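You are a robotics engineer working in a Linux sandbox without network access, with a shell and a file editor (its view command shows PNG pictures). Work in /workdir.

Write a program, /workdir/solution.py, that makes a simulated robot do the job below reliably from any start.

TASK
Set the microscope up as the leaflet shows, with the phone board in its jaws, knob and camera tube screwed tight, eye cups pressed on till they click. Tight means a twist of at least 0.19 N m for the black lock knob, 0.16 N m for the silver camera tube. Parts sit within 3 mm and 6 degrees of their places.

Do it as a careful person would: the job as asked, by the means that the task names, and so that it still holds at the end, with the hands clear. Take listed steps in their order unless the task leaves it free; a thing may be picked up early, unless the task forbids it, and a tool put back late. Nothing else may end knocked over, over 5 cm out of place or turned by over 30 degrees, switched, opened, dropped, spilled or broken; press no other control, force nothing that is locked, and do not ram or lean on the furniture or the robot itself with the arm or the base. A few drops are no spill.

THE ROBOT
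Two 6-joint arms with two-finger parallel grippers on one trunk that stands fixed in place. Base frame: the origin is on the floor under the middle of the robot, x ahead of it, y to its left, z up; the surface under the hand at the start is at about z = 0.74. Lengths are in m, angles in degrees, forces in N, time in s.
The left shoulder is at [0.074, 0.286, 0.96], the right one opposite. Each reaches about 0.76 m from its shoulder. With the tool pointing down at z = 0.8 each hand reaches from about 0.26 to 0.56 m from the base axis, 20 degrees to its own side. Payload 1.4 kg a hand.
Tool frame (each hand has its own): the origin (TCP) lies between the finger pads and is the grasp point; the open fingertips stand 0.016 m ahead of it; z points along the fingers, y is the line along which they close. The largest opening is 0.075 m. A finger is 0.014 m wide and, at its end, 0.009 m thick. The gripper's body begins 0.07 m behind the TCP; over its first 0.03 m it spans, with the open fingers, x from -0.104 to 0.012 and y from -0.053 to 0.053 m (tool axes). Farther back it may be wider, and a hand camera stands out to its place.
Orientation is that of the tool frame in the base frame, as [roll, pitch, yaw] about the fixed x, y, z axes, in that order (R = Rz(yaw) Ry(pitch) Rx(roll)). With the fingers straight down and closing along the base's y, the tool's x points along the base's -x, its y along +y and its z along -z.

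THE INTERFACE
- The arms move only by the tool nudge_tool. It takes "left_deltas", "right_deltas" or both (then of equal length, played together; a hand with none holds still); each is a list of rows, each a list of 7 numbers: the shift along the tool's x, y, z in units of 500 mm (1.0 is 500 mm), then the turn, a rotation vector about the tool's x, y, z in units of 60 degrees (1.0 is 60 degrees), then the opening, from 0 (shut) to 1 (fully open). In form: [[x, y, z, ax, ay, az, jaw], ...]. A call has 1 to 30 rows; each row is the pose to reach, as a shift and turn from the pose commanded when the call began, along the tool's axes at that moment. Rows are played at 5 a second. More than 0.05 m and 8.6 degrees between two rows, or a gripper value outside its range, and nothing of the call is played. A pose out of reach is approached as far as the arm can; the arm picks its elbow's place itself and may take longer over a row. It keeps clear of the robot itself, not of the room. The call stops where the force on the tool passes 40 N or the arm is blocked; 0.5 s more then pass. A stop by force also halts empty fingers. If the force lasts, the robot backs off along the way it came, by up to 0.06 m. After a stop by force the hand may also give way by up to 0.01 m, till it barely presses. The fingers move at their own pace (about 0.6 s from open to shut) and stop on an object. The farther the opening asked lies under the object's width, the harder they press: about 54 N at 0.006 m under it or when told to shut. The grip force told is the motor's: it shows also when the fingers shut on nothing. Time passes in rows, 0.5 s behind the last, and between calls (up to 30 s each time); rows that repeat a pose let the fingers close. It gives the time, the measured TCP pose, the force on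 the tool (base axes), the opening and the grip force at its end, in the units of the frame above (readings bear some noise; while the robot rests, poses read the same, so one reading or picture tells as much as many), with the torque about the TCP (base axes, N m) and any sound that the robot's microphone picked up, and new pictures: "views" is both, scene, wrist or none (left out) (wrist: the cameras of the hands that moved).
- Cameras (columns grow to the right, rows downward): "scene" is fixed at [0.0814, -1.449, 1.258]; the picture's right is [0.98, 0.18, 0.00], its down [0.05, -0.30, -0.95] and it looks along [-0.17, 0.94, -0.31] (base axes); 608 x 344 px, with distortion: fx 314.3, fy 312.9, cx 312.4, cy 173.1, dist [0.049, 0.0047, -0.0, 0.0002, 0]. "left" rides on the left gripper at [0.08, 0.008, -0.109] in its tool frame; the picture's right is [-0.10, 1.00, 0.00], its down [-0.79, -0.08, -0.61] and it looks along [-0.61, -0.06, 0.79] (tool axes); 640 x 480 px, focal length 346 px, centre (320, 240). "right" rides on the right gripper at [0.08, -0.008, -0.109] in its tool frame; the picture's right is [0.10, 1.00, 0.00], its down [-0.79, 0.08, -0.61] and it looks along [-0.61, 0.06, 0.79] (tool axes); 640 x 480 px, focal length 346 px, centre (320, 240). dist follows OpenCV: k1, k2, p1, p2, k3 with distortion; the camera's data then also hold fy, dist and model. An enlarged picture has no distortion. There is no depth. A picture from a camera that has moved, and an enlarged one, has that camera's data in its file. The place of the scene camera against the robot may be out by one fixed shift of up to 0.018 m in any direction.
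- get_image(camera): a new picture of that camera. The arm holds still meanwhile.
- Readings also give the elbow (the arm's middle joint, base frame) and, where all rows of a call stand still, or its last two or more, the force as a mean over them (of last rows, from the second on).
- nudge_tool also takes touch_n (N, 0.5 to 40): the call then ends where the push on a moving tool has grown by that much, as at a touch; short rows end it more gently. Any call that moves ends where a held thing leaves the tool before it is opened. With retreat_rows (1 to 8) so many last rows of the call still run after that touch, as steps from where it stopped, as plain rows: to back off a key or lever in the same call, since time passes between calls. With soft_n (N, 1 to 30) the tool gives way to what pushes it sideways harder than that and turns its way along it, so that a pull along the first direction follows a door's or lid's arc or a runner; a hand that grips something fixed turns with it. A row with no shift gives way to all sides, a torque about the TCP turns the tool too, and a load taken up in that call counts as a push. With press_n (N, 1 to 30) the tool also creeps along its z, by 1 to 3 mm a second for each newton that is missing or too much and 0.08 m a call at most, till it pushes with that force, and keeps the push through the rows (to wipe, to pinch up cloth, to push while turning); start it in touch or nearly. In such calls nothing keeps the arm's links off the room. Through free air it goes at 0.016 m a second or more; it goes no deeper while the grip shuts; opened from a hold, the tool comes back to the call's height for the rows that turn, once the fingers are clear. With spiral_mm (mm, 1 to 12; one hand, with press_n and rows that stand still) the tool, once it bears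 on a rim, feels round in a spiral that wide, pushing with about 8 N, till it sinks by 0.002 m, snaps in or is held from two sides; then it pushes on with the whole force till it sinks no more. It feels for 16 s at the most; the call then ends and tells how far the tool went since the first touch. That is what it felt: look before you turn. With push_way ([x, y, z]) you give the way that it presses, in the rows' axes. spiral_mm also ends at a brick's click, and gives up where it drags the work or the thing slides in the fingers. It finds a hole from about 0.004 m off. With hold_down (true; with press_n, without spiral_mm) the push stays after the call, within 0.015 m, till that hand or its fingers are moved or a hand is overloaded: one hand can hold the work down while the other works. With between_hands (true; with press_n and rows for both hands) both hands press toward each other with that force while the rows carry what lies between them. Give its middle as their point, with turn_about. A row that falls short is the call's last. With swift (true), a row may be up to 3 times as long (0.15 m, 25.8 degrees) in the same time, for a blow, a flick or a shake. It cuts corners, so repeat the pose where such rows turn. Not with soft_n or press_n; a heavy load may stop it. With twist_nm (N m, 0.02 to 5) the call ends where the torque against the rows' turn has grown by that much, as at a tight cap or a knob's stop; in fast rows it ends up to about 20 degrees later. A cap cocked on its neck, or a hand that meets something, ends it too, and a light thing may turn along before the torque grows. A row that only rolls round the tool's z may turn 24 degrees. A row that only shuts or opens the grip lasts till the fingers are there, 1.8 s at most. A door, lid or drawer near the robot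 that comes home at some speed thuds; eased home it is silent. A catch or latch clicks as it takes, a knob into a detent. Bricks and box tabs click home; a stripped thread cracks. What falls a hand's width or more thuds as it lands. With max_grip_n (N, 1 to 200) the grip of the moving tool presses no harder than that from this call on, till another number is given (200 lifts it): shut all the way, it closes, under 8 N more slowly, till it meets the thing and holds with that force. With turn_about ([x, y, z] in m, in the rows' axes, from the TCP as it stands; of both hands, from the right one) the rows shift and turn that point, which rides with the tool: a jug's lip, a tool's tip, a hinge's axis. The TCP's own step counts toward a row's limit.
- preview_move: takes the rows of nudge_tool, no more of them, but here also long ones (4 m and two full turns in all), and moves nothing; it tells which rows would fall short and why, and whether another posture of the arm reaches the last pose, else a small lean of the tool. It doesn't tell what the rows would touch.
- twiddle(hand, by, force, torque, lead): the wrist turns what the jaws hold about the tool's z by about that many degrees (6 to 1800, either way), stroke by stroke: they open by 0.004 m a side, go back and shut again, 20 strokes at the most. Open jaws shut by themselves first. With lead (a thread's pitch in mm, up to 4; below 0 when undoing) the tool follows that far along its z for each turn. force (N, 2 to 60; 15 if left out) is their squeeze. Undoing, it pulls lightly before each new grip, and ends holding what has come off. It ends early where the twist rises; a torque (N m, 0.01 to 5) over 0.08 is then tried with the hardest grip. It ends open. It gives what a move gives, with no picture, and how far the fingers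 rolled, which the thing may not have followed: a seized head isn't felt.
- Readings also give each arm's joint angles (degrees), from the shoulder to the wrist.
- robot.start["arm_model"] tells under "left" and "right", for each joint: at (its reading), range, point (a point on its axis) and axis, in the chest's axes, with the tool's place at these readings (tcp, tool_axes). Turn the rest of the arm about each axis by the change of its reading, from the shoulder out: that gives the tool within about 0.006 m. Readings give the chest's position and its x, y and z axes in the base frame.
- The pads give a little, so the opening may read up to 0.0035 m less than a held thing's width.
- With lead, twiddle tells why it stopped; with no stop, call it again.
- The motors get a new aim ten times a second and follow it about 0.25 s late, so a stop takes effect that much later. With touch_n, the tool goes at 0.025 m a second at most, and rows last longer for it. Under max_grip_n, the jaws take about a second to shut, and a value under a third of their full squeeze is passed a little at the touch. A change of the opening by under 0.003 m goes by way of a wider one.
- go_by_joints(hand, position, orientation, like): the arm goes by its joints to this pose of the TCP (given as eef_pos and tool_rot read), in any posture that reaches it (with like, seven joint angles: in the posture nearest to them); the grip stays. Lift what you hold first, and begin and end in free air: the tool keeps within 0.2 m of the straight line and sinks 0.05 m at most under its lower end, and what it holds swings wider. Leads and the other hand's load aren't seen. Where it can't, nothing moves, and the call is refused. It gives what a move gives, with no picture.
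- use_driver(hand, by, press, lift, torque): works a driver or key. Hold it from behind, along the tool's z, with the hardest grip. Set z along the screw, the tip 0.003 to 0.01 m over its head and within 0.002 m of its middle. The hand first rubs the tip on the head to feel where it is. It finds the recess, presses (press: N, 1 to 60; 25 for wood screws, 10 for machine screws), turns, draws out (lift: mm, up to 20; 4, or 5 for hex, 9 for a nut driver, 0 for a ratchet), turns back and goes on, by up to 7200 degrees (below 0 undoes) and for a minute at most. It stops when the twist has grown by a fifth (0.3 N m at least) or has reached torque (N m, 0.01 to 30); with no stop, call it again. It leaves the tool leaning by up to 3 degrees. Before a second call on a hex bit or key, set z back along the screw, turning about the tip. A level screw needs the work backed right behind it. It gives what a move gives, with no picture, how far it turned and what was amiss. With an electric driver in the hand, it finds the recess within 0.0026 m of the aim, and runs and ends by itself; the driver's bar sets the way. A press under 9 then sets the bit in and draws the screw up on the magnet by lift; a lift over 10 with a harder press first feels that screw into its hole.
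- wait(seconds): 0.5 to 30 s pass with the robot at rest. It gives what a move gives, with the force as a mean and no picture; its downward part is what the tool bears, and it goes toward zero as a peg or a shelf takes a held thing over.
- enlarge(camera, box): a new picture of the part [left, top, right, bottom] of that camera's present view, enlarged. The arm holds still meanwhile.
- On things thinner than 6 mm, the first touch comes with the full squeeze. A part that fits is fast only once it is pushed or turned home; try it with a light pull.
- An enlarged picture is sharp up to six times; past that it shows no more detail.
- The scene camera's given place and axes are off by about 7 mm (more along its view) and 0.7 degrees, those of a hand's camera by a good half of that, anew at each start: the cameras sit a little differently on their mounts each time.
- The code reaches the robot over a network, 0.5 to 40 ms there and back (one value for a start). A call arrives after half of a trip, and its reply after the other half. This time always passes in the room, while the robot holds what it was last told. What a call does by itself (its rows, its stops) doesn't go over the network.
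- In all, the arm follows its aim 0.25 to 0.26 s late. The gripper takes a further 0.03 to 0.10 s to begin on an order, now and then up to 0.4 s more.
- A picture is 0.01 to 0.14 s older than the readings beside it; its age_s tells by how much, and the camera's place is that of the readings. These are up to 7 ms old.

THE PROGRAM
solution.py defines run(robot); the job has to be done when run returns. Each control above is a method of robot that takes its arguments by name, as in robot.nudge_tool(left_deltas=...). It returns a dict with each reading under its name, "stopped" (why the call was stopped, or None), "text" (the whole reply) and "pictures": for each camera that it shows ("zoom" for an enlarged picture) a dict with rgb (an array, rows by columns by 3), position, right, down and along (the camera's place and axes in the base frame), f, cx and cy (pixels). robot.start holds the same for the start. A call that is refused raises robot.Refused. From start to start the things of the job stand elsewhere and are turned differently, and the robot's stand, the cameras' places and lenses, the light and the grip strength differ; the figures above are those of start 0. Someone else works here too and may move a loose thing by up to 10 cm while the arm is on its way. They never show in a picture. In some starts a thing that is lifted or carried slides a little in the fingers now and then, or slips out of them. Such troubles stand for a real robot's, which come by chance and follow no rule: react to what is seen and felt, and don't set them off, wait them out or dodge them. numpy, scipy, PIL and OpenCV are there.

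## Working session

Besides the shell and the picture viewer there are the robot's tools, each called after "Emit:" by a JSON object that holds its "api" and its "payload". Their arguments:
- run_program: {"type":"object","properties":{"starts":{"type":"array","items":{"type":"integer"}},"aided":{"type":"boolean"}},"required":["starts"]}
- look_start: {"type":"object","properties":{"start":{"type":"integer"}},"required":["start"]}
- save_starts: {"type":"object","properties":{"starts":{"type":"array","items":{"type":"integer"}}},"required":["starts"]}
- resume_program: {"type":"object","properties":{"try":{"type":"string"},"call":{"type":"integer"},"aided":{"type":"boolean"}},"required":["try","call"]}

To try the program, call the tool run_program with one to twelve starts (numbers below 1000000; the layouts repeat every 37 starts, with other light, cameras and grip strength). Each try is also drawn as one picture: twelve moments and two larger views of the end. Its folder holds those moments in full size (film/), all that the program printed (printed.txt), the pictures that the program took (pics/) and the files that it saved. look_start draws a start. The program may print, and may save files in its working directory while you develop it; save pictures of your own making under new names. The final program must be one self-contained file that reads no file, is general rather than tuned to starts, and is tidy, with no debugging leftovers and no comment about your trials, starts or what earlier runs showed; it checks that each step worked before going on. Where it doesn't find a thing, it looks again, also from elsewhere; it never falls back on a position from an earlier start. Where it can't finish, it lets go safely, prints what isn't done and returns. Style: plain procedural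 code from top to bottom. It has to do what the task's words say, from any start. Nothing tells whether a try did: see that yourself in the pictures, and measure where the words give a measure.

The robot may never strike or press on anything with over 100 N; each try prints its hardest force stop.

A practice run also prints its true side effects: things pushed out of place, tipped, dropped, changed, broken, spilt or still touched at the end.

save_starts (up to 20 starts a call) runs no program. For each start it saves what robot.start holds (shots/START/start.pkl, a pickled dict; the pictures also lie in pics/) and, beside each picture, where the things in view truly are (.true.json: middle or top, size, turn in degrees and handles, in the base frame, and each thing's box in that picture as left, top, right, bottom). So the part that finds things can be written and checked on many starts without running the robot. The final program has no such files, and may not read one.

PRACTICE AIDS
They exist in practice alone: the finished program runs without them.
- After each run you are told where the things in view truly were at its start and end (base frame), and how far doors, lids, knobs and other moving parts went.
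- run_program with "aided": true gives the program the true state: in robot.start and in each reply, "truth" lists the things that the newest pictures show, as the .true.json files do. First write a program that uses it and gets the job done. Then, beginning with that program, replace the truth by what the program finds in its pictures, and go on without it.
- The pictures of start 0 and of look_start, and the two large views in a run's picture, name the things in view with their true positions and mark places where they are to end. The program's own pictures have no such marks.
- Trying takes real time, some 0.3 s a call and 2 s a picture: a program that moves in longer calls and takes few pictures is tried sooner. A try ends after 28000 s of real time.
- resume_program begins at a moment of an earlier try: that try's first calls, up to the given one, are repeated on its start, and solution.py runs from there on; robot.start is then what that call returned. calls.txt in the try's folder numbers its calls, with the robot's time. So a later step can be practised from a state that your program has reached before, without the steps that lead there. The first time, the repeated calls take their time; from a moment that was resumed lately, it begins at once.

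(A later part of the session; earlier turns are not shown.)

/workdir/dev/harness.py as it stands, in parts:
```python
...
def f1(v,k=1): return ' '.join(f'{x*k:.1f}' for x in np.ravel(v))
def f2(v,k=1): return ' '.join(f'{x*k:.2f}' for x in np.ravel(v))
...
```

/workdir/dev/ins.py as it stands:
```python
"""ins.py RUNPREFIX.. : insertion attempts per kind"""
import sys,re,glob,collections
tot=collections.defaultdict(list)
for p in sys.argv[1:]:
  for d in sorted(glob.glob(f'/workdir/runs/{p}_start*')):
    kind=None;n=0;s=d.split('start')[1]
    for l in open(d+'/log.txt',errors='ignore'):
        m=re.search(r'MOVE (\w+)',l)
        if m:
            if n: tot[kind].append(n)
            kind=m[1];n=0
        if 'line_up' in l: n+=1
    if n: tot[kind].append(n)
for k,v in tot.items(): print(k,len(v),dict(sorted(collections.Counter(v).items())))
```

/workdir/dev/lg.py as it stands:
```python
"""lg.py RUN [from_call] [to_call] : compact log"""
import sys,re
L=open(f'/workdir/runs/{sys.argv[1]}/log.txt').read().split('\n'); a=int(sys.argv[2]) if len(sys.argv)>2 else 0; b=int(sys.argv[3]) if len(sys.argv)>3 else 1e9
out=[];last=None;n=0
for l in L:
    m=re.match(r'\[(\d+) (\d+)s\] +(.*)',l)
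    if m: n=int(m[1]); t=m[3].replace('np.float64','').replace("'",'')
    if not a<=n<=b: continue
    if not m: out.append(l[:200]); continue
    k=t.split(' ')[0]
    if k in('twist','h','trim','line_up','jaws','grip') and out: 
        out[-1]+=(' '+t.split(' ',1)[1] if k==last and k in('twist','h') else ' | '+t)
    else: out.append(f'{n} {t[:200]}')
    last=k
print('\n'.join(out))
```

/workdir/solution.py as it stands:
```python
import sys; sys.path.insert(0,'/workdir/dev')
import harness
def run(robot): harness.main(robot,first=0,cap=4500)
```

Emit:
{"api": "run_program", "payload": {"starts": [37,38,41,42,43,44,46,47,53,56,48,54], "aided": true}}

```text
start 37: the program did not end by itself; ended at 396 s after 136 calls; force stops 0; side effects: none; picture: runs/044_start37/film.png
truly, at the start (base frame, m): microscope base middle [0.422, -0.122, 0.773], turned -92.0 degrees; white stage plate middle [0.222, -0.313, 0.745], turned -73.0 degrees; brown board jaw middle [0.28, 0.381, 0.753], turned -1.0 degrees; spot lamp middle [0.511, 0.251, 0.749], turned -88.0 degrees; brown board jaw middle [0.248, -0.186, 0.753], turned 45.0 degrees; spot lamp middle [0.33, 0.323, 0.749], turned 129.0 degrees; green phone board middle [0.334, -0.42, 0.754], turned -118.0 degrees; square column middle [0.181, 0.217, 0.817], turned -151.0 degrees; black spacer sleeve middle [0.46, -0.279, 0.764], turned -47.0 degrees; blue focus arm middle [0.487, -0.45, 0.765], turned -154.0 degrees; binocular body middle [0.359, -0.29, 0.802], turned -90.0 degrees; eyepiece middle [0.498, 0.338, 0.766], turned -73.0 degrees; eyepiece middle [0.283, -0.017, 0.766], turned -175.0 degrees; red eyepiece camera middle [0.527, 0.024, 0.768], turned 121.0 degrees; black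 lock knob middle [0.225, -0.098, 0.749], turned 159.0 degrees; rubber eye cup middle [0.608, 0.078, 0.747], turned 1.0 degrees
truly, at the end (base frame, m): microscope base middle [0.422, -0.122, 0.773], turned -92.0 degrees; white stage plate middle [0.389, -0.121, 0.765], turned 88.0 degrees; brown board jaw middle [0.28, 0.381, 0.753], turned -1.0 degrees; spot lamp middle [0.511, 0.251, 0.749], turned -88.0 degrees; brown board jaw middle [0.39, -0.082, 0.775], turned 88.0 degrees; spot lamp middle [0.33, 0.323, 0.749], turned 129.0 degrees; green phone board middle [0.334, -0.42, 0.754], turned -118.0 degrees; square column middle [0.181, 0.217, 0.817], turned -151.0 degrees; black spacer sleeve middle [0.46, -0.279, 0.764], turned -47.0 degrees; blue focus arm middle [0.487, -0.45, 0.765], turned -154.0 degrees; binocular body middle [0.359, -0.29, 0.802], turned -90.0 degrees; eyepiece middle [0.498, 0.338, 0.766], turned -73.0 degrees; eyepiece middle [0.283, -0.017, 0.766], turned -175.0 degrees; red eyepiece camera middle [0.527, 0.024, 0.768], turned 121.0 degrees; black lock knob middle [0.225, -0.098, 0.749], turned 159.0 degrees; rubber eye cup middle [0.608, 0.078, 0.747], turned 1.0 degrees

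start 38: the program ran to its end; ended at 2410 s after 941 calls; force stops 0; side effects: ms cup1 is still touched; picture: runs/044_start38/film.png
truly, at the start (base frame, m): microscope base middle [0.484, -0.18, 0.773], turned -89.0 degrees; white stage plate middle [0.353, -0.365, 0.745], turned -102.0 degrees; brown board jaw middle [0.411, -0.035, 0.753], turned 11.0 degrees; spot lamp middle [0.703, 0.11, 0.749], turned -47.0 degrees; spot lamp middle [0.581, 0.09, 0.759], turned -88.0 degrees; green phone board middle [0.338, -0.482, 0.754], turned -85.0 degrees; square column middle [0.376, 0.349, 0.817], turned -122.0 degrees; black spacer sleeve middle [0.478, -0.503, 0.764], turned -52.0 degrees; blue focus arm middle [0.625, -0.518, 0.765], turned -66.0 degrees; binocular body middle [0.494, -0.364, 0.802], turned -72.0 degrees; eyepiece middle [0.391, 0.244, 0.766], turned 176.0 degrees; eyepiece middle [0.639, -0.114, 0.766], turned 116.0 degrees; red eyepiece camera middle [0.599, 0.18, 0.768], turned -11.0 degrees; black lock knob middle [0.619, -0.396, 0.749], turned -90.0 degrees; rubber eye cup middle [0.67, 0.373, 0.747], turned 56.0 degrees; rubber eye cup middle [0.447, 0.366, 0.747], turned -23.0 degrees
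truly, at the end (base frame, m): microscope base middle [0.48, -0.185, 0.773], turned -93.0 degrees; white stage plate middle [0.446, -0.184, 0.765], turned 88.0 degrees; brown board jaw middle [0.447, -0.145, 0.774], turned 88.0 degrees; spot lamp middle [0.718, 0.172, 0.749], turned -64.0 degrees; brown board jaw middle [0.445, -0.223, 0.774], turned -92.0 degrees; spot lamp middle [0.502, -0.114, 0.801], turned -93.0 degrees; green phone board middle [0.446, -0.183, 0.781], turned -92.0 degrees; black spacer sleeve middle [0.551, -0.188, 0.83], turned -92.0 degrees; blue focus arm middle [0.49, -0.186, 0.878], turned -92.0 degrees; binocular body middle [0.444, -0.185, 0.89], turned -91.0 degrees; eyepiece middle [0.397, -0.213, 0.97], turned -71.0 degrees; eyepiece middle [0.401, -0.155, 0.948], turned 133.0 degrees; red eyepiece camera middle [0.464, -0.185, 0.958], turned -16.0 degrees; black lock knob middle [0.55, -0.188, 0.914], turned -106.0 degrees; rubber eye cup middle [0.384, -0.213, 0.995], turned 78.0 degrees; rubber eye cup middle [0.389, -0.155, 0.973], turned -110.0 degrees
FAILED lamp Trouble('no way was found to bring the lamp to its place')
CAPPED

start 41: the program ran to its end; ended at 2027 s after 757 calls; force stops 0; side effects: none; picture: runs/044_start41/film.png
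truly, at the start (base frame, m): microscope base middle [0.334, -0.116, 0.773], turned 91.0 degrees; white stage plate middle [0.271, -0.326, 0.745], turned -93.0 degrees; brown board jaw middle [0.208, 0.158, 0.753], turned 177.0 degrees; spot lamp middle [0.5, 0.026, 0.749], turned -62.0 degrees; brown board jaw middle [0.516, 0.132, 0.753], turned 19.0 degrees; spot lamp middle [0.579, -0.041, 0.749], turned 23.0 degrees; green phone board middle [0.321, -0.472, 0.754], turned -116.0 degrees; square column middle [0.63, 0.18, 0.817], turned 116.0 degrees; black spacer sleeve middle [0.584, -0.232, 0.764], turned 118.0 degrees; blue focus arm middle [0.544, -0.468, 0.765], turned -73.0 degrees; binocular body middle [0.446, -0.3, 0.802], turned -90.0 degrees; eyepiece middle [0.295, 0.341, 0.766], turned -150.0 degrees; eyepiece middle [0.378, 0.309, 0.766], turned 15.0 degrees; red eyepiece camera middle [0.508, -0.096, 0.768], turned -167.0 degrees; black lock knob middle [0.356, -0.39, 0.749], turned -17.0 degrees; rubber eye cup middle [0.281, 0.4, 0.747], turned 10.0 degrees
truly, at the end (base frame, m): microscope base middle [0.334, -0.116, 0.773], turned 91.0 degrees; white stage plate middle [0.368, -0.115, 0.765], turned 91.0 degrees; brown board jaw middle [0.367, -0.076, 0.774], turned 91.0 degrees; spot lamp middle [0.316, -0.188, 0.801], turned 91.0 degrees; brown board jaw middle [0.368, -0.154, 0.774], turned -88.0 degrees; spot lamp middle [0.314, -0.044, 0.801], turned 91.0 degrees; green phone board middle [0.367, -0.114, 0.781], turned 92.0 degrees; black spacer sleeve middle [0.263, -0.117, 0.83], turned -89.0 degrees; blue focus arm middle [0.323, -0.116, 0.878], turned 91.0 degrees; binocular body middle [0.369, -0.115, 0.89], turned 90.0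 degrees; eyepiece middle [0.412, -0.145, 0.949], turned 169.0 degrees; eyepiece middle [0.412, -0.085, 0.949], turned 48.0 degrees; red eyepiece camera middle [0.35, -0.115, 0.959], turned 161.0 degrees; black lock knob middle [0.264, -0.117, 0.914], turned -163.0 degrees; rubber eye cup middle [0.424, -0.145, 0.973], turned -32.0 degrees; rubber eye cup middle [0.424, -0.085, 0.973], turned 130.0 degrees

start 42: the program ran to its end; ended at 2089 s after 757 calls; force stops 0; side effects: none; picture: runs/044_start42/film.png
truly, at the start (base frame, m): microscope base middle [0.409, -0.129, 0.773], turned 178.0 degrees; white stage plate middle [0.315, -0.322, 0.745], turned -84.0 degrees; brown board jaw middle [0.341, 0.375, 0.753], turned -12.0 degrees; spot lamp middle [0.617, 0.206, 0.749], turned -136.0 degrees; brown board jaw middle [0.561, 0.122, 0.75], turned -117.0 degrees; spot lamp middle [0.558, 0.051, 0.749], turned 72.0 degrees; green phone board middle [0.283, -0.471, 0.754], turned -89.0 degrees; square column middle [0.418, 0.379, 0.817], turned -64.0 degrees; black spacer sleeve middle [0.475, -0.439, 0.764], turned -13.0 degrees; blue focus arm middle [0.68, -0.495, 0.765], turned 80.0 degrees; binocular body middle [0.459, -0.336, 0.802], turned -95.0 degrees; eyepiece middle [0.42, 0.2, 0.771], turned -90.0 degrees; eyepiece middle [0.579, -0.085, 0.766], turned 5.0 degrees; red eyepiece camera middle [0.589, -0.016, 0.768], turned 165.0 degrees; black lock knob middle [0.573, -0.251, 0.749], turned 98.0 degrees; rubber eye cup middle [0.556, 0.311, 0.747], turned 153.0 degrees
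truly, at the end (base frame, m): microscope base middle [0.409, -0.129, 0.773], turned 178.0 degrees; white stage plate middle [0.41, -0.095, 0.765], turned -2.0 degrees; spot lamp middle [0.336, -0.145, 0.801], turned 178.0 degrees; spot lamp middle [0.48, -0.151, 0.801], turned 178.0 degrees; black spacer sleeve middle [0.406, -0.2, 0.83], turned -2.0 degrees; blue focus arm middle [0.409, -0.139, 0.878], turned 178.0 degrees; binocular body middle [0.41, -0.093, 0.89], turned 179.0 degrees; eyepiece middle [0.441, -0.05, 0.949], turned -92.0 degrees; eyepiece middle [0.381, -0.049, 0.949], turned -1.0 degrees; red eyepiece camera middle [0.41, -0.113, 0.959], turned 139.0 degrees; black lock knob middle [0.406, -0.199, 0.914], turned -51.0 degrees; rubber eye cup middle [0.441, -0.038, 0.973], turned 90.0 degrees; rubber eye cup middle [0.381, -0.037, 0.973], turned -52.0 degrees; silver camera tube middle [0.409, -0.113, 0.936], turned 45.0 degrees; board stand middle [0.283, -0.472, 0.746], turned -88.0 degrees; return label middle [0.471, 0.535, 0.815], turned -90.0 degrees
truly, parts that move: red mailer right inner wall turns from 90 (shut) to 0 (open) degrees: 0 at the start, 0 to 0 on the way, 0 at the end

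start 43: the program ran to its end; ended at 2279 s after 918 calls; force stops 0; side effects: none; picture: runs/044_start43/film.png
truly, at the start (base frame, m): microscope base middle [0.271, -0.123, 0.773], turned -93.0 degrees; white stage plate middle [0.215, -0.298, 0.745], turned -94.0 degrees; spot lamp middle [0.391, 0.021, 0.749], turned -66.0 degrees; brown board jaw middle [0.251, 0.297, 0.753], turned 99.0 degrees; spot lamp middle [0.495, -0.114, 0.749], turned 64.0 degrees; green phone board middle [0.296, -0.378, 0.754], turned -96.0 degrees; square column middle [0.214, 0.353, 0.817], turned -25.0 degrees; black spacer sleeve middle [0.572, -0.45, 0.764], turned 86.0 degrees; blue focus arm middle [0.36, -0.499, 0.765], turned -81.0 degrees; binocular body middle [0.407, -0.362, 0.802], turned -63.0 degrees; eyepiece middle [0.233, 0.015, 0.766], turned -110.0 degrees; eyepiece middle [0.513, 0.381, 0.766], turned -47.0 degrees; red eyepiece camera middle [0.517, 0.272, 0.768], turned 66.0 degrees; black lock knob middle [0.549, -0.357, 0.749], turned -89.0 degrees; rubber eye cup middle [0.508, 0.163, 0.747], turned -153.0 degrees; rubber eye cup middle [0.315, 0.397, 0.747], turned 133.0 degrees
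truly, at the end (base frame, m): microscope base middle [0.272, -0.123, 0.773], turned -93.0 degrees; white stage plate middle [0.193, -0.373, 0.745], turned -103.0 degrees; spot lamp middle [0.287, -0.196, 0.801], turned -93.0 degrees; brown board jaw middle [0.251, 0.297, 0.753], turned 99.0 degrees; spot lamp middle [0.295, -0.053, 0.801], turned -93.0 degrees; green phone board middle [0.295, -0.378, 0.754], turned -96.0 degrees; black spacer sleeve middle [0.343, -0.127, 0.83], turned -94.0 degrees; blue focus arm middle [0.282, -0.124, 0.878], turned -93.0 degrees; binocular body middle [0.236, -0.121, 0.89], turned -94.0 degrees; eyepiece middle [0.191, -0.147, 0.948], turned -43.0 degrees; red eyepiece camera middle [0.256, -0.122, 0.959], turned -2.0 degrees; rubber eye cup middle [0.179, -0.146, 0.973], turned 71.0 degrees; rubber eye cup middle [0.184, -0.087, 0.973], turned -168.0 degrees; silver camera tube middle [0.256, -0.122, 0.936], turned 39.0 degrees; return label middle [0.37, 0.585, 0.815], turned -90.0 degrees; label feeder middle [0.416, 0.585, 0.777], turned -90.0 degrees
FAILED plate Trouble('no way was found to bring the plate to its place')

start 44: the program ran to its end; ended at 2193 s after 775 calls; force stops 0; side effects: none; picture: runs/044_start44/film.png
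truly, at the start (base frame, m): microscope base middle [0.453, -0.15, 0.773], turned -90.0 degrees; white stage plate middle [0.397, -0.328, 0.745], turned -70.0 degrees; brown board jaw middle [0.364, 0.261, 0.753], turned 15.0 degrees; spot lamp middle [0.433, 0.277, 0.749], turned 110.0 degrees; brown board jaw middle [0.538, 0.34, 0.753], turned -162.0 degrees; spot lamp middle [0.369, -0.022, 0.749], turned -10.0 degrees; green phone board middle [0.412, -0.485, 0.754], turned -68.0 degrees; square column middle [0.623, 0.055, 0.817], turned 134.0 degrees; black spacer sleeve middle [0.652, -0.173, 0.764], turned 152.0 degrees; blue focus arm middle [0.554, -0.512, 0.765], turned 49.0 degrees; binocular body middle [0.529, -0.35, 0.802], turned -166.0 degrees; eyepiece middle [0.335, 0.099, 0.766], turned 137.0 degrees; eyepiece middle [0.472, 0.339, 0.766], turned 30.0 degrees; red eyepiece camera middle [0.63, 0.215, 0.768], turned 45.0 degrees; black lock knob middle [0.423, -0.582, 0.749], turned 108.0 degrees; rubber eye cup middle [0.388, 0.395, 0.747], turned -91.0 degrees
truly, at the end (base frame, m): microscope base middle [0.453, -0.15, 0.773], turned -90.0 degrees; white stage plate middle [0.42, -0.15, 0.765], turned 90.0 degrees; brown board jaw middle [0.421, -0.189, 0.774], turned -91.0 degrees; spot lamp middle [0.473, -0.222, 0.801], turned -90.0 degrees; brown board jaw middle [0.421, -0.11, 0.774], turned 90.0 degrees; spot lamp middle [0.473, -0.078, 0.801], turned -90.0 degrees; green phone board middle [0.421, -0.149, 0.781], turned -90.0 degrees; blue focus arm middle [0.464, -0.15, 0.878], turned -90.0 degrees; binocular body middle [0.418, -0.15, 0.89], turned -91.0 degrees; eyepiece middle [0.375, -0.179, 0.948], turned 90.0 degrees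; eyepiece middle [0.376, -0.119, 0.949], turned -120.0 degrees; red eyepiece camera middle [0.438, -0.15, 0.959], turned -100.0 degrees; black lock knob middle [0.524, -0.15, 0.914], turned 169.0 degrees; rubber eye cup middle [0.363, -0.179, 0.973], turned 164.0 degrees; rubber eye cup middle [0.363, -0.119, 0.974], turned 115.0 degrees; silver camera tube middle [0.438, -0.15, 0.936], turned -14.0 degrees

start 46: the program ran to its end; ended at 1697 s after 662 calls; force stops 1, the hardest at 40 N; side effects: none; picture: runs/044_start46/film.png
truly, at the start (base frame, m): microscope base middle [0.4, -0.174, 0.773], turned -96.0 degrees; white stage plate middle [0.327, -0.375, 0.745], turned -86.0 degrees; brown board jaw middle [0.607, 0.04, 0.753], turned 134.0 degrees; spot lamp middle [0.552, 0.33, 0.749], turned 87.0 degrees; brown board jaw middle [0.611, -0.125, 0.753], turned 146.0 degrees; spot lamp middle [0.581, -0.075, 0.749], turned -32.0 degrees; green phone board middle [0.316, -0.515, 0.754], turned -80.0 degrees; square column middle [0.314, 0.326, 0.817], turned -128.0 degrees; black spacer sleeve middle [0.639, -0.431, 0.764], turned -89.0 degrees; blue focus arm middle [0.491, -0.525, 0.765], turned -68.0 degrees; binocular body middle [0.491, -0.346, 0.802], turned -86.0 degrees; eyepiece middle [0.416, 0.324, 0.766], turned 89.0 degrees; eyepiece middle [0.286, 0.264, 0.766], turned -115.0 degrees; red eyepiece camera middle [0.663, 0.213, 0.768], turned 16.0 degrees; black lock knob middle [0.561, -0.232, 0.749], turned -67.0 degrees; rubber eye cup middle [0.579, 0.162, 0.747], turned -67.0 degrees
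truly, at the end (base frame, m): microscope base middle [0.4, -0.174, 0.773], turned -96.0 degrees; white stage plate middle [0.367, -0.17, 0.765], turned 84.0 degrees; brown board jaw middle [0.37, -0.131, 0.774], turned 85.0 degrees; spot lamp middle [0.426, -0.104, 0.801], turned -96.0 degrees; brown board jaw middle [0.363, -0.209, 0.774], turned -96.0 degrees; green phone board middle [0.366, -0.17, 0.781], turned -96.0 degrees; black spacer sleeve middle [0.471, -0.181, 0.83], turned -95.0 degrees; blue focus arm middle [0.411, -0.175, 0.878], turned -96.0 degrees; binocular body middle [0.365, -0.171, 0.89], turned -95.0 degrees; eyepiece middle [0.325, -0.138, 0.949], turned -156.0 degrees; eyepiece middle [0.32, -0.198, 0.949], turned 78.0 degrees; red eyepiece camera middle [0.385, -0.173, 0.959], turned -20.0 degrees; black lock knob middle [0.47, -0.181, 0.914], turned -85.0 degrees; rubber eye cup middle [0.308, -0.197, 0.973], turned -143.0 degrees; rubber eye cup middle [0.313, -0.137, 0.973], turned -85.0 degrees; silver camera tube middle [0.385, -0.173, 0.936], turned -104.0 degrees

start 47: the program ran to its end; ended at 2128 s after 791 calls; force stops 0; side effects: none; picture: runs/044_start47/film.png
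truly, at the start (base frame, m): microscope base middle [0.346, -0.11, 0.773], turned -87.0 degrees; white stage plate middle [0.257, -0.305, 0.745], turned -112.0 degrees; brown board jaw middle [0.465, 0.358, 0.75], turned -144.0 degrees; spot lamp middle [0.212, 0.3, 0.749], turned -121.0 degrees; brown board jaw middle [0.265, 0.026, 0.75], turned -121.0 degrees; spot lamp middle [0.534, -0.048, 0.749], turned -144.0 degrees; green phone board middle [0.258, -0.481, 0.754], turned -85.0 degrees; square column middle [0.53, 0.293, 0.817], turned 40.0 degrees; black spacer sleeve middle [0.499, -0.146, 0.764], turned -70.0 degrees; blue focus arm middle [0.413, -0.465, 0.765], turned -88.0 degrees; binocular body middle [0.391, -0.334, 0.802], turned 114.0 degrees; eyepiece middle [0.537, 0.187, 0.766], turned -14.0 degrees; eyepiece middle [0.371, 0.028, 0.766], turned 98.0 degrees; red eyepiece camera middle [0.529, 0.073, 0.768], turned -154.0 degrees; black lock knob middle [0.601, -0.462, 0.749], turned -44.0 degrees; rubber eye cup middle [0.428, 0.353, 0.747], turned -118.0 degrees
truly, at the end (base frame, m): microscope base middle [0.346, -0.11, 0.773], turned -87.0 degrees; white stage plate middle [0.313, -0.112, 0.765], turned -87.0 degrees; brown board jaw middle [0.311, -0.073, 0.774], turned 93.0 degrees; spot lamp middle [0.37, -0.181, 0.801], turned -87.0 degrees; brown board jaw middle [0.315, -0.151, 0.774], turned -87.0 degrees; spot lamp middle [0.362, -0.037, 0.801], turned -87.0 degrees; green phone board middle [0.313, -0.111, 0.781], turned -87.0 degrees; black spacer sleeve middle [0.418, -0.106, 0.83], turned -87.0 degrees; blue focus arm middle [0.357, -0.11, 0.878], turned -87.0 degrees; binocular body middle [0.31, -0.112, 0.89],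 turned -88.0 degrees; eyepiece middle [0.266, -0.083, 0.949], turned -146.0 degrees; eyepiece middle [0.268, -0.143, 0.949], turned 165.0 degrees; red eyepiece camera middle [0.33, -0.111, 0.959], turned 167.0 degrees; black lock knob middle [0.416, -0.106, 0.914], turned 4.0 degrees; rubber eye cup middle [0.256, -0.144, 0.973], turned -174.0 degrees; rubber eye cup middle [0.254, -0.084, 0.973], turned 136.0 degrees

start 53: the program ran to its end; ended at 2203 s after 790 calls; force stops 0; side effects: none; picture: runs/044_start53/film.png
truly, at the start (base frame, m): microscope base middle [0.398, -0.129, 0.773], turned 82.0 degrees; white stage plate middle [0.247, -0.326, 0.745], turned -45.0 degrees; brown board jaw middle [0.377, 0.43, 0.753], turned 166.0 degrees; spot lamp middle [0.422, 0.409, 0.749], turned 93.0 degrees; brown board jaw middle [0.311, 0.199, 0.765], turned 21.0 degrees; green phone board middle [0.228, -0.531, 0.754], turned -73.0 degrees; square column middle [0.474, 0.098, 0.817], turned 63.0 degrees; black spacer sleeve middle [0.487, -0.375, 0.764], turned 83.0 degrees; blue focus arm middle [0.609, -0.48, 0.765], turned 83.0 degrees; binocular body middle [0.384, -0.397, 0.802], turned 4.0 degrees; eyepiece middle [0.529, 0.084, 0.766], turned 66.0 degrees; eyepiece middle [0.385, -0.306, 0.766], turned -162.0 degrees; black lock knob middle [0.448, -0.289, 0.749], turned 73.0 degrees; rubber eye cup middle [0.49, 0.153, 0.747], turned 78.0 degrees; rubber eye cup middle [0.349, 0.324, 0.747], turned -2.0 degrees; silver camera tube middle [0.29, 0.332, 0.757], turned -115.0 degrees
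truly, at the end (base frame, m): microscope base middle [0.398, -0.129, 0.773], turned 82.0 degrees; white stage plate middle [0.431, -0.134, 0.765], turned 82.0 degrees; brown board jaw middle [0.425, -0.173, 0.774], turned -98.0 degrees; spot lamp middle [0.389, -0.056, 0.801], turned 82.0 degrees; brown board jaw middle [0.437, -0.095, 0.774], turned 82.0 degrees; spot lamp middle [0.369, -0.198, 0.801], turned 82.0 degrees; green phone board middle [0.431, -0.133, 0.781], turned 82.0 degrees; black spacer sleeve middle [0.327, -0.119, 0.83], turned 82.0 degrees; blue focus arm middle [0.388, -0.128, 0.878], turned 82.0 degrees; binocular body middle [0.433, -0.135, 0.89], turned 81.0 degrees; rubber eye cup middle [0.492, -0.114, 0.973], turned -124.0 degrees; return label middle [0.371, 0.535, 0.815], turned -90.0 degrees; board stand middle [0.228, -0.531, 0.746], turned -73.0 degrees; label feeder middle [0.416, 0.535, 0.777], turned -90.0 degrees; red mailer front wall middle [0.214, 0.87, 0.741], turned to 0.0 degrees (shut 90.0, open 0.0)
truly, parts that move: red mailer right inner wall turns from 90 (shut) to 0 (open) degrees: 0 at the start, 0 to 0 on the way, 0 at the end; red mailer front wall turns from 90 (shut) to 0 (open) degrees: 0 at the start, 0 to 0 on the way, 0 at the end

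start 56: the program ran to its end; ended at 2429 s after 1171 calls; force stops 0; side effects: none; picture: runs/044_start56/film.png
truly, at the start (base frame, m): microscope base middle [0.373, -0.164, 0.773], turned -179.0 degrees; white stage plate middle [0.26, -0.342, 0.745], turned -89.0 degrees; brown board jaw middle [0.498, 0.184, 0.758], turned 103.0 degrees; spot lamp middle [0.449, 0.335, 0.749], turned -111.0 degrees; brown board jaw middle [0.566, 0.067, 0.753], turned -42.0 degrees; spot lamp middle [0.563, -0.048, 0.749], turned 21.0 degrees; green phone board middle [0.286, -0.474, 0.754], turned -75.0 degrees; square column middle [0.597, 0.159, 0.817], turned -134.0 degrees; black spacer sleeve middle [0.551, -0.306, 0.764], turned 125.0 degrees; blue focus arm middle [0.42, -0.51, 0.765], turned -149.0 degrees; binocular body middle [0.447, -0.353, 0.802], turned -82.0 degrees; eyepiece middle [0.238, 0.103, 0.766], turned -42.0 degrees; eyepiece middle [0.51, -0.147, 0.766], turned 87.0 degrees; red eyepiece camera middle [0.289, 0.399, 0.768], turned -150.0 degrees; black lock knob middle [0.626, -0.524, 0.749], turned -95.0 degrees; rubber eye cup middle [0.539, 0.195, 0.747], turned -164.0 degrees
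truly, at the end (base frame, m): microscope base middle [0.373, -0.166, 0.773], turned -178.0 degrees; white stage plate middle [0.372, -0.133, 0.765], turned 2.0 degrees; brown board jaw middle [0.334, -0.134, 0.774], turned -178.0 degrees; spot lamp middle [0.302, -0.187, 0.801], turned -178.0 degrees; brown board jaw middle [0.411, -0.132, 0.774], turned 2.0 degrees; spot lamp middle [0.446, -0.183, 0.801], turned -178.0 degrees; green phone board middle [0.373, -0.133, 0.781], turned -178.0 degrees; square column middle [0.375, -0.237, 0.837], turned -178.0 degrees; black spacer sleeve middle [0.376, -0.238, 0.83], turned -178.0 degrees; blue focus arm middle [0.374, -0.178, 0.879], turned -178.0 degrees; binocular body middle [0.447, -0.353, 0.802], turned -82.0 degrees; eyepiece middle [0.238, 0.103, 0.766], turned -42.0 degrees; eyepiece middle [0.51, -0.147, 0.766], turned 87.0 degrees; red eyepiece camera middle [0.289, 0.399, 0.768], turned -150.0 degrees; black lock knob middle [0.376, -0.237, 0.914], turned -30.0 degrees; rubber eye cup middle [0.539, 0.195, 0.747], turned -164.0 degrees
CAPPED

start 48: the program ran to its end; ended at 2158 s after 732 calls; force stops 0; side effects: ms tube on the floor; picture: runs/044_start48/film.png
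truly, at the start (base frame, m): microscope base middle [0.293, -0.092, 0.773], turned -90.0 degrees; white stage plate middle [0.304, -0.341, 0.745], turned 94.0 degrees; brown board jaw middle [0.303, 0.319, 0.753], turned -2.0 degrees; spot lamp middle [0.386, 0.331, 0.749], turned 110.0 degrees; brown board jaw middle [0.304, 0.398, 0.753], turned 122.0 degrees; spot lamp middle [0.478, 0.356, 0.749], turned -153.0 degrees; green phone board middle [0.296, -0.454, 0.754], turned -103.0 degrees; square column middle [0.541, 0.381, 0.817], turned -170.0 degrees; black spacer sleeve middle [0.447, -0.394, 0.764], turned 105.0 degrees; blue focus arm middle [0.61, -0.473, 0.765], turned 86.0 degrees; binocular body middle [0.43, -0.284, 0.802], turned -168.0 degrees; eyepiece middle [0.521, -0.06, 0.766], turned 152.0 degrees; eyepiece middle [0.567, 0.149, 0.766], turned 90.0 degrees; red eyepiece camera middle [0.448, -0.112, 0.768], turned -57.0 degrees; black lock knob middle [0.221, -0.24, 0.749], turned 34.0 degrees; rubber eye cup middle [0.526, 0.215, 0.747], turned -126.0 degrees
truly, at the end (base frame, m): microscope base middle [0.293, -0.092, 0.773], turned -90.0 degrees; spot lamp middle [0.312, -0.02, 0.801], turned -90.0 degrees; green phone board middle [0.26, -0.092, 0.781], turned -90.0 degrees; black spacer sleeve middle [0.364, -0.091, 0.83], turned 90.0 degrees; blue focus arm middle [0.303, -0.092, 0.878], turned -90.0 degrees; binocular body middle [0.258, -0.092, 0.89], turned -89.0 degrees; eyepiece middle [0.215, -0.122, 0.949], turned -132.0 degrees; eyepiece middle [0.215, -0.062, 0.949], turned -52.0 degrees; red eyepiece camera middle [0.415, -0.485, 0.768], turned -120.0 degrees; black lock knob middle [0.363, -0.092, 0.914], turned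 -179.0 degrees; rubber eye cup middle [0.203, -0.123, 0.973], turned 132.0 degrees; rubber eye cup middle [0.203, -0.062, 0.973], turned -74.0 degrees; silver camera tube middle [-0.094, -0.255, 0.017], turned -84.0 degrees; return label middle [0.37, 0.585, 0.815], turned -90.0 degrees; label feeder middle [0.416, 0.585, 0.777], turned -90.0 degrees; red mailer right inner wall middle [0.3, 0.723, 0.741], turned to 0.0 degrees (shut 90.0, open 0.0)
truly, parts that move: red mailer right inner wall turns from 90 (shut) to 0 (open) degrees: 0 at the start, 0 to 0 on the way, 0 at the end
FAILED tube Trouble('the fingers did not close on the tube as they should')

start 54: the program ran to its end; ended at 1842 s after 695 calls; force stops 0; side effects: none; picture: runs/044_start54/film.png
truly, at the start (base frame, m): microscope base middle [0.411, -0.058, 0.773], turned -89.0 degrees; white stage plate middle [0.392, -0.241, 0.745], turned 84.0 degrees; brown board jaw middle [0.321, 0.08, 0.753], turned -64.0 degrees; spot lamp middle [0.565, 0.061, 0.749], turned 23.0 degrees; brown board jaw middle [0.351, 0.442, 0.753], turned 111.0 degrees; spot lamp middle [0.634, -0.014, 0.749], turned -76.0 degrees; green phone board middle [0.341, -0.366, 0.754], turned -119.0 degrees; square column middle [0.618, 0.162, 0.817], turned -123.0 degrees; black spacer sleeve middle [0.636, -0.227, 0.764], turned 10.0 degrees; blue focus arm middle [0.491, -0.438, 0.765], turned -74.0 degrees; binocular body middle [0.509, -0.244, 0.802], turned -159.0 degrees; eyepiece middle [0.694, 0.284, 0.766], turned -20.0 degrees; eyepiece middle [0.584, 0.265, 0.766], turned -112.0 degrees; red eyepiece camera middle [0.569, -0.098, 0.768], turned -108.0 degrees; black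 lock knob middle [0.43, -0.345, 0.749], turned -90.0 degrees; rubber eye cup middle [0.459, 0.502, 0.747], turned 33.0 degrees
truly, at the end (base frame, m): microscope base middle [0.411, -0.058, 0.773], turned -89.0 degrees; white stage plate middle [0.377, -0.058, 0.765], turned -89.0 degrees; brown board jaw middle [0.377, -0.097, 0.774], turned -90.0 degrees; spot lamp middle [0.431, -0.129, 0.801], turned -89.0 degrees; brown board jaw middle [0.377, -0.019, 0.774], turned 90.0 degrees; spot lamp middle [0.429, 0.015, 0.801], turned -89.0 degrees; green phone board middle [0.377, -0.057, 0.781], turned -90.0 degrees; black spacer sleeve middle [0.482, -0.056, 0.83], turned 91.0 degrees; blue focus arm middle [0.421, -0.058, 0.878], turned -89.0 degrees; binocular body middle [0.375, -0.058, 0.89], turned -90.0 degrees; eyepiece middle [0.332, -0.088, 0.949], turned -137.0 degrees; eyepiece middle [0.332, -0.028, 0.949], turned 121.0 degrees; red eyepiece camera middle [0.395, -0.057, 0.959], turned -96.0 degrees; black lock knob middle [0.481, -0.057, 0.914], turned 0.0 degrees; rubber eye cup middle [0.32, -0.088, 0.973], turned 127.0 degrees; rubber eye cup middle [0.32, -0.028, 0.973], turned 167.0 degrees
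```

```bash
cd /workdir; cat runs/044_start37/printed.txt | tail -5; tail -5 runs/044_start37/log.txt | cut -c1-200; for s in 38 41 42 43 44 46 47 48 53 54 56; do echo "== $s: $(grep -a -E 'STATE s13|CAPPED' runs/044_start$s/log.txt | tail -1)"; grep -a -E "PRINT|FAILED|STOPPED|SHORT|REFUSED" runs/044_start$s/log.txt | grep -v "twist" | sed -E 's/^\[([0-9]+) [0-9]+s\] /\1 /; s/PRINT Trying again: //; s/SHORT.*\(row [0-9]+: /SHORT /' | cut -c1-80 | tr '\n' ';' | cut -c1-1500; echo; done; python dev/ins.py 044
```

```text
[133 993s]  follow 4.9 off(world) 0.2 -0.8 5.8 ang 0.1 F 1.6 1.4 6.3
[133 993s]  h -0.2
[134 995s]  jaws 57.0 0.1
[135 997s]  follow 45.0 off(world) -0.1 -1.0 -1.8 ang 0.6 F -0.2 0.5 -2.5
[136 1001s]  look jaw 0.80/0.4 [-0.2 0.2 0.0 | 0.0 0.6 0.2] err 0.5 -1.7 -0.4
== 38: [942 4503s] CAPPED
315 no way was found to bring the lamp to its place.;315 no way was found to bring the lamp to its place.;315 no way was found to bring the lamp to its place.;315 FAILED lamp Trouble('no way was found to bring the lamp to its place');512 STOPPED stopped in row 16 (right hand): the torque grew by the amount asked;;641 the knob does not get tight.;808 STOPPED stopped in row 11 (right hand): the torque grew by the amount asked;;916 STOPPED stopped in row 3 (left hand): the arm was blocked; the commanded pos;

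== 41: [754 3905s] STATE s13 after cup
334 SHORT the arm can't take that pose from this posture; short by 0.0 m and 3.0;339 the knob is not where it was.;365 STOPPED stopped in row 5 (right hand): the torque grew by the amount asked; ;378 the knob is not where it was.;392 STOPPED stopped in row 6 (right hand): the torque grew by the amount asked; ;405 the knob is not where it was.;431 STOPPED stopped in row 6 (right hand): the torque grew by the amount asked; ;456 SHORT the arm can't take that pose from this posture; short by 0.0 m and 3.0;460 STOPPED stopped in row 11 (right hand): the torque grew by the amount asked;;490 STOPPED stopped in row 3 (right hand): the torque grew by the amount asked; ;532 SHORT the arm can't take that pose from this posture; short by 0.0 m and 4.0;601 STOPPED stopped in row 7 (right hand): the torque grew by the amount asked; ;

== 42: [754 3928s] STATE s13 after cup
458 SHORT the arm can't take that pose from this posture; short by 0.0 m and 3.0;476 SHORT the arm can't take that pose from this posture; short by 0.0 m and 3.0;500 SHORT the arm can't take that pose from this posture; short by 0.0 m and 3.0;518 SHORT the arm can't take that pose from this posture; short by 0.0 m and 3.0;524 SHORT the arm can't take that pose from this posture; short by 0.0 m and 3.0;541 STOPPED stopped in row 3 (right hand): the torque grew by the amount asked; ;647 STOPPED stopped in row 9 (right hand): the torque grew by the amount asked; ;

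== 43: [915 4011s] STATE s13 after cup
142 no way was found to bring the plate to its place.;142 no way was found to bring the plate to its place.;142 no way was found to bring the plate to its place.;142 FAILED plate Trouble('no way was found to bring the plate to its place');416 STOPPED stopped in row 20 (right hand): the held thing left the tool; the co;433 STOPPED stopped in row 20 (right hand): the held thing left the tool; the co;450 STOPPED stopped in row 21 (right hand): the held thing left the tool; the co;467 STOPPED stopped in row 13 (right hand): the held thing left the tool; the co;484 STOPPED stopped in row 13 (right hand): the held thing left the tool; the co;501 STOPPED stopped in row 19 (right hand): the held thing left the tool; the co;518 STOPPED stopped in row 12 (right hand): the held thing left the tool; the co;535 STOPPED stopped in row 14 (right hand): the held thing left the tool; the co;552 STOPPED stopped in row 12 (right hand): the held thing left the tool; the co;569 STOPPED stopped in row 13 (right hand): the held thing left the tool; the co;586 STOPPED stopped in row 14 (right hand): the held thing left the tool; the co;596 the knob does not get tight.;603 STOPPED stopped in row 14 (right hand): the held thing left the tool; the co;620 STOPPED stopped in row 14 (right hand): the held thing left the tool; the co;637 STOPPED stopped in row 18 (right hand): the held thing left the tool; the co;654 STOPPED stopped in row 14 (right hand): the held thing left the tool; the co;671 STOPPED s

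== 44: [771 4156s] STATE s13 after cup
132 the fingers did not get round the jaw.;140 the fingers did not get round the jaw.;160 the arm found no free way.;166 the arm found no free way.;224 the fingers did not get round the lamp.;404 SHORT the arm can't take that pose from this posture; short by 0.0 m and 3.0;646 STOPPED stopped in row 7 (right hand): the torque grew by the amount asked; ;657 the camera is not where it was.;

== 46: [658 3213s] STATE s13 after cup
318 STOPPED stopped in row 11 (right hand): the force on the tool passed its lim;427 STOPPED stopped in row 3 (right hand): the torque grew by the amount asked; ;442 the body is not where it was.;563 STOPPED stopped in row 10 (right hand): the torque grew by the amount asked;;

== 47: [786 3983s] STATE s13 after cup
174 the jaw is not where it was.;336 the column is not where it was.;498 STOPPED stopped in row 22 (right hand): the held thing left the tool; the co;515 STOPPED stopped in row 22 (right hand): the held thing left the tool; the co;533 STOPPED stopped in row 22 (right hand): the held thing left the tool; the co;550 STOPPED stopped in row 22 (right hand): the held thing left the tool; the co;568 STOPPED stopped in row 22 (right hand): the held thing left the tool; the co;674 SHORT the arm can't take that pose from this posture; short by 0.0 m and 3.0;765 SHORT the arm can't take that pose from this posture; short by 0.0 m and 3.0;784 SHORT the arm can't take that pose from this posture; short by 0.0 m and 4.0;

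== 48: [729 3891s] STATE s13 after cup
437 the tube is not where it was.;488 the tube is not where it was.;496 the tube is not where it was.;504 the tube is not where it was.;516 the fingers did not close on the tube as they should.;530 the fingers did not get round the tube.;532 the tube is not where it was.;561 the tube is not where it was.;572 the tube is not where it was.;586 the fingers did not close on the tube as they should.;595 the tube is not where it was.;612 the fingers did not close on the tube as they should.;623 the tube is not where it was.;635 FAILED tube Trouble('the fingers did not close on the tube as they should');

== 53: [787 4103s] STATE s13 after cup
85 the fingers did not close on the plate as they should.;97 the fingers did not close on the plate as they should.;271 the fingers did not get round the lamp.;407 the sleeve is not where it was.;464 SHORT the arm can't take that pose from this posture; short by 0.0 m and 3.0;487 SHORT the arm can't take that pose from this posture; short by 0.0 m and 3.0;493 SHORT the arm can't take that pose from this posture; short by 0.0 m and 3.0;505 SHORT the arm can't take that pose from this posture; short by 0.0 m and 3.0;523 SHORT the arm can't take that pose from this posture; short by 0.0 m and 3.0;541 SHORT the arm can't take that pose from this posture; short by 0.0 m and 3.0;547 SHORT the arm can't take that pose from this posture; short by 0.0 m and 3.0;559 SHORT the arm can't take that pose from this posture; short by 0.0 m and 3.0;595 SHORT the arm can't take that pose from this posture; short by 0.0 m and 3.0;670 STOPPED stopped in row 8 (right hand): the torque grew by the amount asked; ;

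== 54: [692 3491s] STATE s13 after cup
481 STOPPED stopped in row 8 (right hand): the torque grew by the amount asked; ;567 STOPPED stopped in row 8 (right hand): the torque grew by the amount asked; ;

== 56: [1172 4501s] CAPPED
440 STOPPED stopped in row 3 (right hand): the torque grew by the amount asked; ;458 STOPPED stopped in row 12 (right hand): the held thing left the tool; the co;475 STOPPED stopped in row 14 (right hand): the held thing left the tool; the co;492 STOPPED stopped in row 16 (right hand): the held thing left the tool; the co;509 STOPPED stopped in row 13 (right hand): the held thing left the tool; the co;526 STOPPED stopped in row 22 (right hand): the held thing left the tool; the co;543 STOPPED stopped in row 21 (right hand): the held thing left the tool; the co;561 STOPPED stopped in row 3 (right hand): the held thing left the tool; the com;579 STOPPED stopped in row 15 (right hand): the held thing left the tool; the co;596 STOPPED stopped in row 10 (right hand): the held thing left the tool; the co;614 STOPPED stopped in row 3 (right hand): the held thing left the tool; the com;625 the knob does not get tight.;632 STOPPED stopped in row 18 (right hand): the held thing left the tool; the co;649 STOPPED stopped in row 18 (right hand): the held thing left the tool; the co;666 STOPPED stopped in row 12 (right hand): the held thing left the tool; the co;683 STOPPED stopped in row 20 (right hand): the held thing left the tool; the co;700 STOPPED stopped in row 16 (right hand): the held thing left the tool; the co;717 STOPPED stopped in row 18 (right hand): the held thing left the tool; the co;734 STOPPED stopped in row 20 (right hand): the held thing left the tool; the co;751 STOPP

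plate 12 {1: 8, 2: 2, 3: 1, 4: 1}
jaw 21 {1: 17, 2: 2, 3: 1, 5: 1}
board 10 {1: 10}
lamp 45 {1: 40, 2: 4, 3: 1}
column 11 {1: 10, 2: 1}
sleeve 11 {1: 11}
arm 11 {1: 11}
knob 11 {1: 9, 2: 1, 3: 1}
body 10 {1: 10}
tube 10 {1: 6, 3: 2, 7: 2}
camera 9 {1: 9}
eyepiece 20 {1: 20}
cup 22 {1: 17, 2: 2, 3: 3}
```

```bash
cd /workdir && python dev/lg.py 044_start47 478 540 | cut -c1-200; grep -a "held thing left" runs/044_start47/log.txt | head -1; python - <<'E'
import sys; sys.path.insert(0,'/workdir/dev')
from harness import *
for n,h,aims,read,load,F,T,wd in pickle.load(open('runs/044_start47/rec.pkl','rb')):
    if 492<=n<=503 or 511<=n<=516: print(n,len(aims),f1(aims[-1]),'|',f1(read),'|',f1(F),'|',f2(T),f1(wd,1e3))
E
```

```text
481 twist 0.11 0.07 0.11
498 STOPPED stopped in row 22 (right hand): the held thing left the tool; the commanded pose is now th
498 follow 0.0 off(world) 24.6 2.6 0.2 ang 35.8 F -2.6 -1.7 -1.0 | twist -0.11 0.01 0.06 0.06 0.12 0.05 0.05 0.08
508 follow 45.0 off(world) -3.6 -1.5 -2.0 ang 2.7 F -5.2 -3.2 -2.1
511 look knob 0.59/1.3 [0.6 0.0 -2.6 | 0.7 1.5 -0.6] err -10.0 1.7 0.0
512 follow 37.0 off(world) 0.7 0.4 0.2 ang 0.2 F 0.5 -0.6 1.4
513 follow 0.0 off(world) -1.9 -0.1 0.5 ang 0.7 F -4.3 -4.1 -1.8
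515 STOPPED stopped in row 22 (right hand): the held thing left the tool; the commanded pose is now th
515 follow 0.0 off(world) 24.4 -0.1 0.9 ang 23.3 F -0.9 -0.5 -0.2 | twist -0.05 0.00 0.08 0.04 0.11 0.13 0.11 0.16
526 follow 45.0 off(world) -3.0 -0.9 -1.0 ang 1.4 F -5.0 -4.0 -2.7
529 look knob 0.59/1.1 [0.6 -0.0 -2.6 | 0.0 0.7 0.3] err -9.9 0.8 0.1
530 follow 37.0 off(world) -0.1 0.2 0.2 ang 0.2 F 0.7 -0.4 1.6
531 follow 0.0 off(world) -0.7 1.2 -1.6 ang 0.5 F -1.8 -1.7 -1.1
533 STOPPED stopped in row 22 (right hand): the held thing left the tool; the commanded pose is now th
533 follow 0.0 off(world) 24.1 2.9 0.3 ang 32.9 F -3.8 -1.8 -2.8 | twist -0.09 -0.03 0.06 0.04 0.04 0.07 0.10 0.07
[498 2800s] STOPPED stopped in row 22 (right hand): the held thing left the tool; the commanded pose is now th
493 24 24.2 33.6 71.1 70.9 91.0 50.0 | 24.6 35.5 69.9 71.4 90.5 46.8 | 5.0 3.1 2.5 | 0.08 0.01 0.10 36.7
494 4 24.2 33.6 71.1 70.9 91.0 50.0 | 24.5 35.1 70.7 71.1 90.7 49.5 | 6.3 3.5 1.1 | 0.05 0.01 0.03 52.8
496 25 36.0 26.5 84.5 67.2 89.5 -108.5 | 35.9 25.7 85.1 66.8 90.0 -108.4 | -2.6 -1.4 -0.1 | 0.03 -0.07 -0.01 52.8
497 4 36.0 26.5 84.5 67.2 89.5 -108.5 | 35.9 25.6 85.2 66.6 90.0 -108.5 | -1.9 -1.2 0.1 | 0.01 -0.04 -0.04 35.9
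498 24 24.2 33.6 71.1 70.9 91.0 50.0 | 26.7 38.5 64.2 68.2 91.2 16.2 | -2.6 -1.7 -1.0 | 0.01 -0.04 -0.07 0.2
499 2 26.6 38.2 64.3 68.1 91.4 17.6 | 26.8 38.5 64.2 68.1 91.2 14.7 | -0.5 -0.1 -0.9 | 0.00 -0.01 0.01 0.2
500 2 26.4 38.1 64.5 68.0 91.5 18.9 | 26.8 38.5 64.2 68.1 91.2 15.5 | -1.9 -0.5 -1.3 | 0.04 -0.03 0.07 0.2
501 2 26.3 38.0 64.8 68.0 91.7 20.2 | 26.7 38.4 64.4 67.9 91.5 16.8 | -0.5 -0.7 -0.5 | 0.02 -0.02 0.08 0.2
502 2 26.1 37.8 65.0 67.9 91.8 21.6 | 26.6 38.5 64.2 68.0 91.5 18.1 | 2.2 1.0 0.4 | 0.00 -0.02 0.10 0.2
503 2 26.0 37.7 65.2 67.8 92.0 22.9 | 26.5 38.6 64.1 68.2 91.6 19.3 | 2.6 0.6 1.0 | 0.01 0.00 0.04 0.2
511 2 35.7 26.6 73.1 77.0 90.5 -104.1 | 35.8 25.6 73.7 77.6 90.2 -104.6 | -2.9 -2.3 -1.7 | -0.01 0.00 0.06 52.6
512 15 35.6 25.7 87.0 64.1 90.1 -104.0 | 35.2 24.7 86.1 64.8 89.6 -104.5 | 0.5 -0.6 1.4 | -0.01 0.06 0.07 52.6
513 3 35.9 26.4 84.5 67.1 90.3 -108.7 | 35.4 24.9 85.8 66.3 89.7 -109.0 | -4.3 -4.1 -1.8 | 0.04 -0.01 -0.02 52.6
514 4 35.9 26.4 84.5 67.1 90.3 -108.7 | 35.6 25.5 85.2 66.8 89.8 -109.0 | -1.7 -1.5 1.1 | 0.02 -0.03 0.04 37.0
515 24 24.2 33.6 71.2 70.9 91.1 49.9 | 25.7 37.7 65.4 68.3 92.2 27.7 | -0.9 -0.5 -0.2 | 0.01 0.05 -0.04 0.0
516 2 25.5 37.4 65.6 68.3 92.3 29.1 | 25.6 37.6 65.5 68.2 92.2 27.8 | 0.0 -0.8 -0.4 | -0.03 0.05 0.02 0.0
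```

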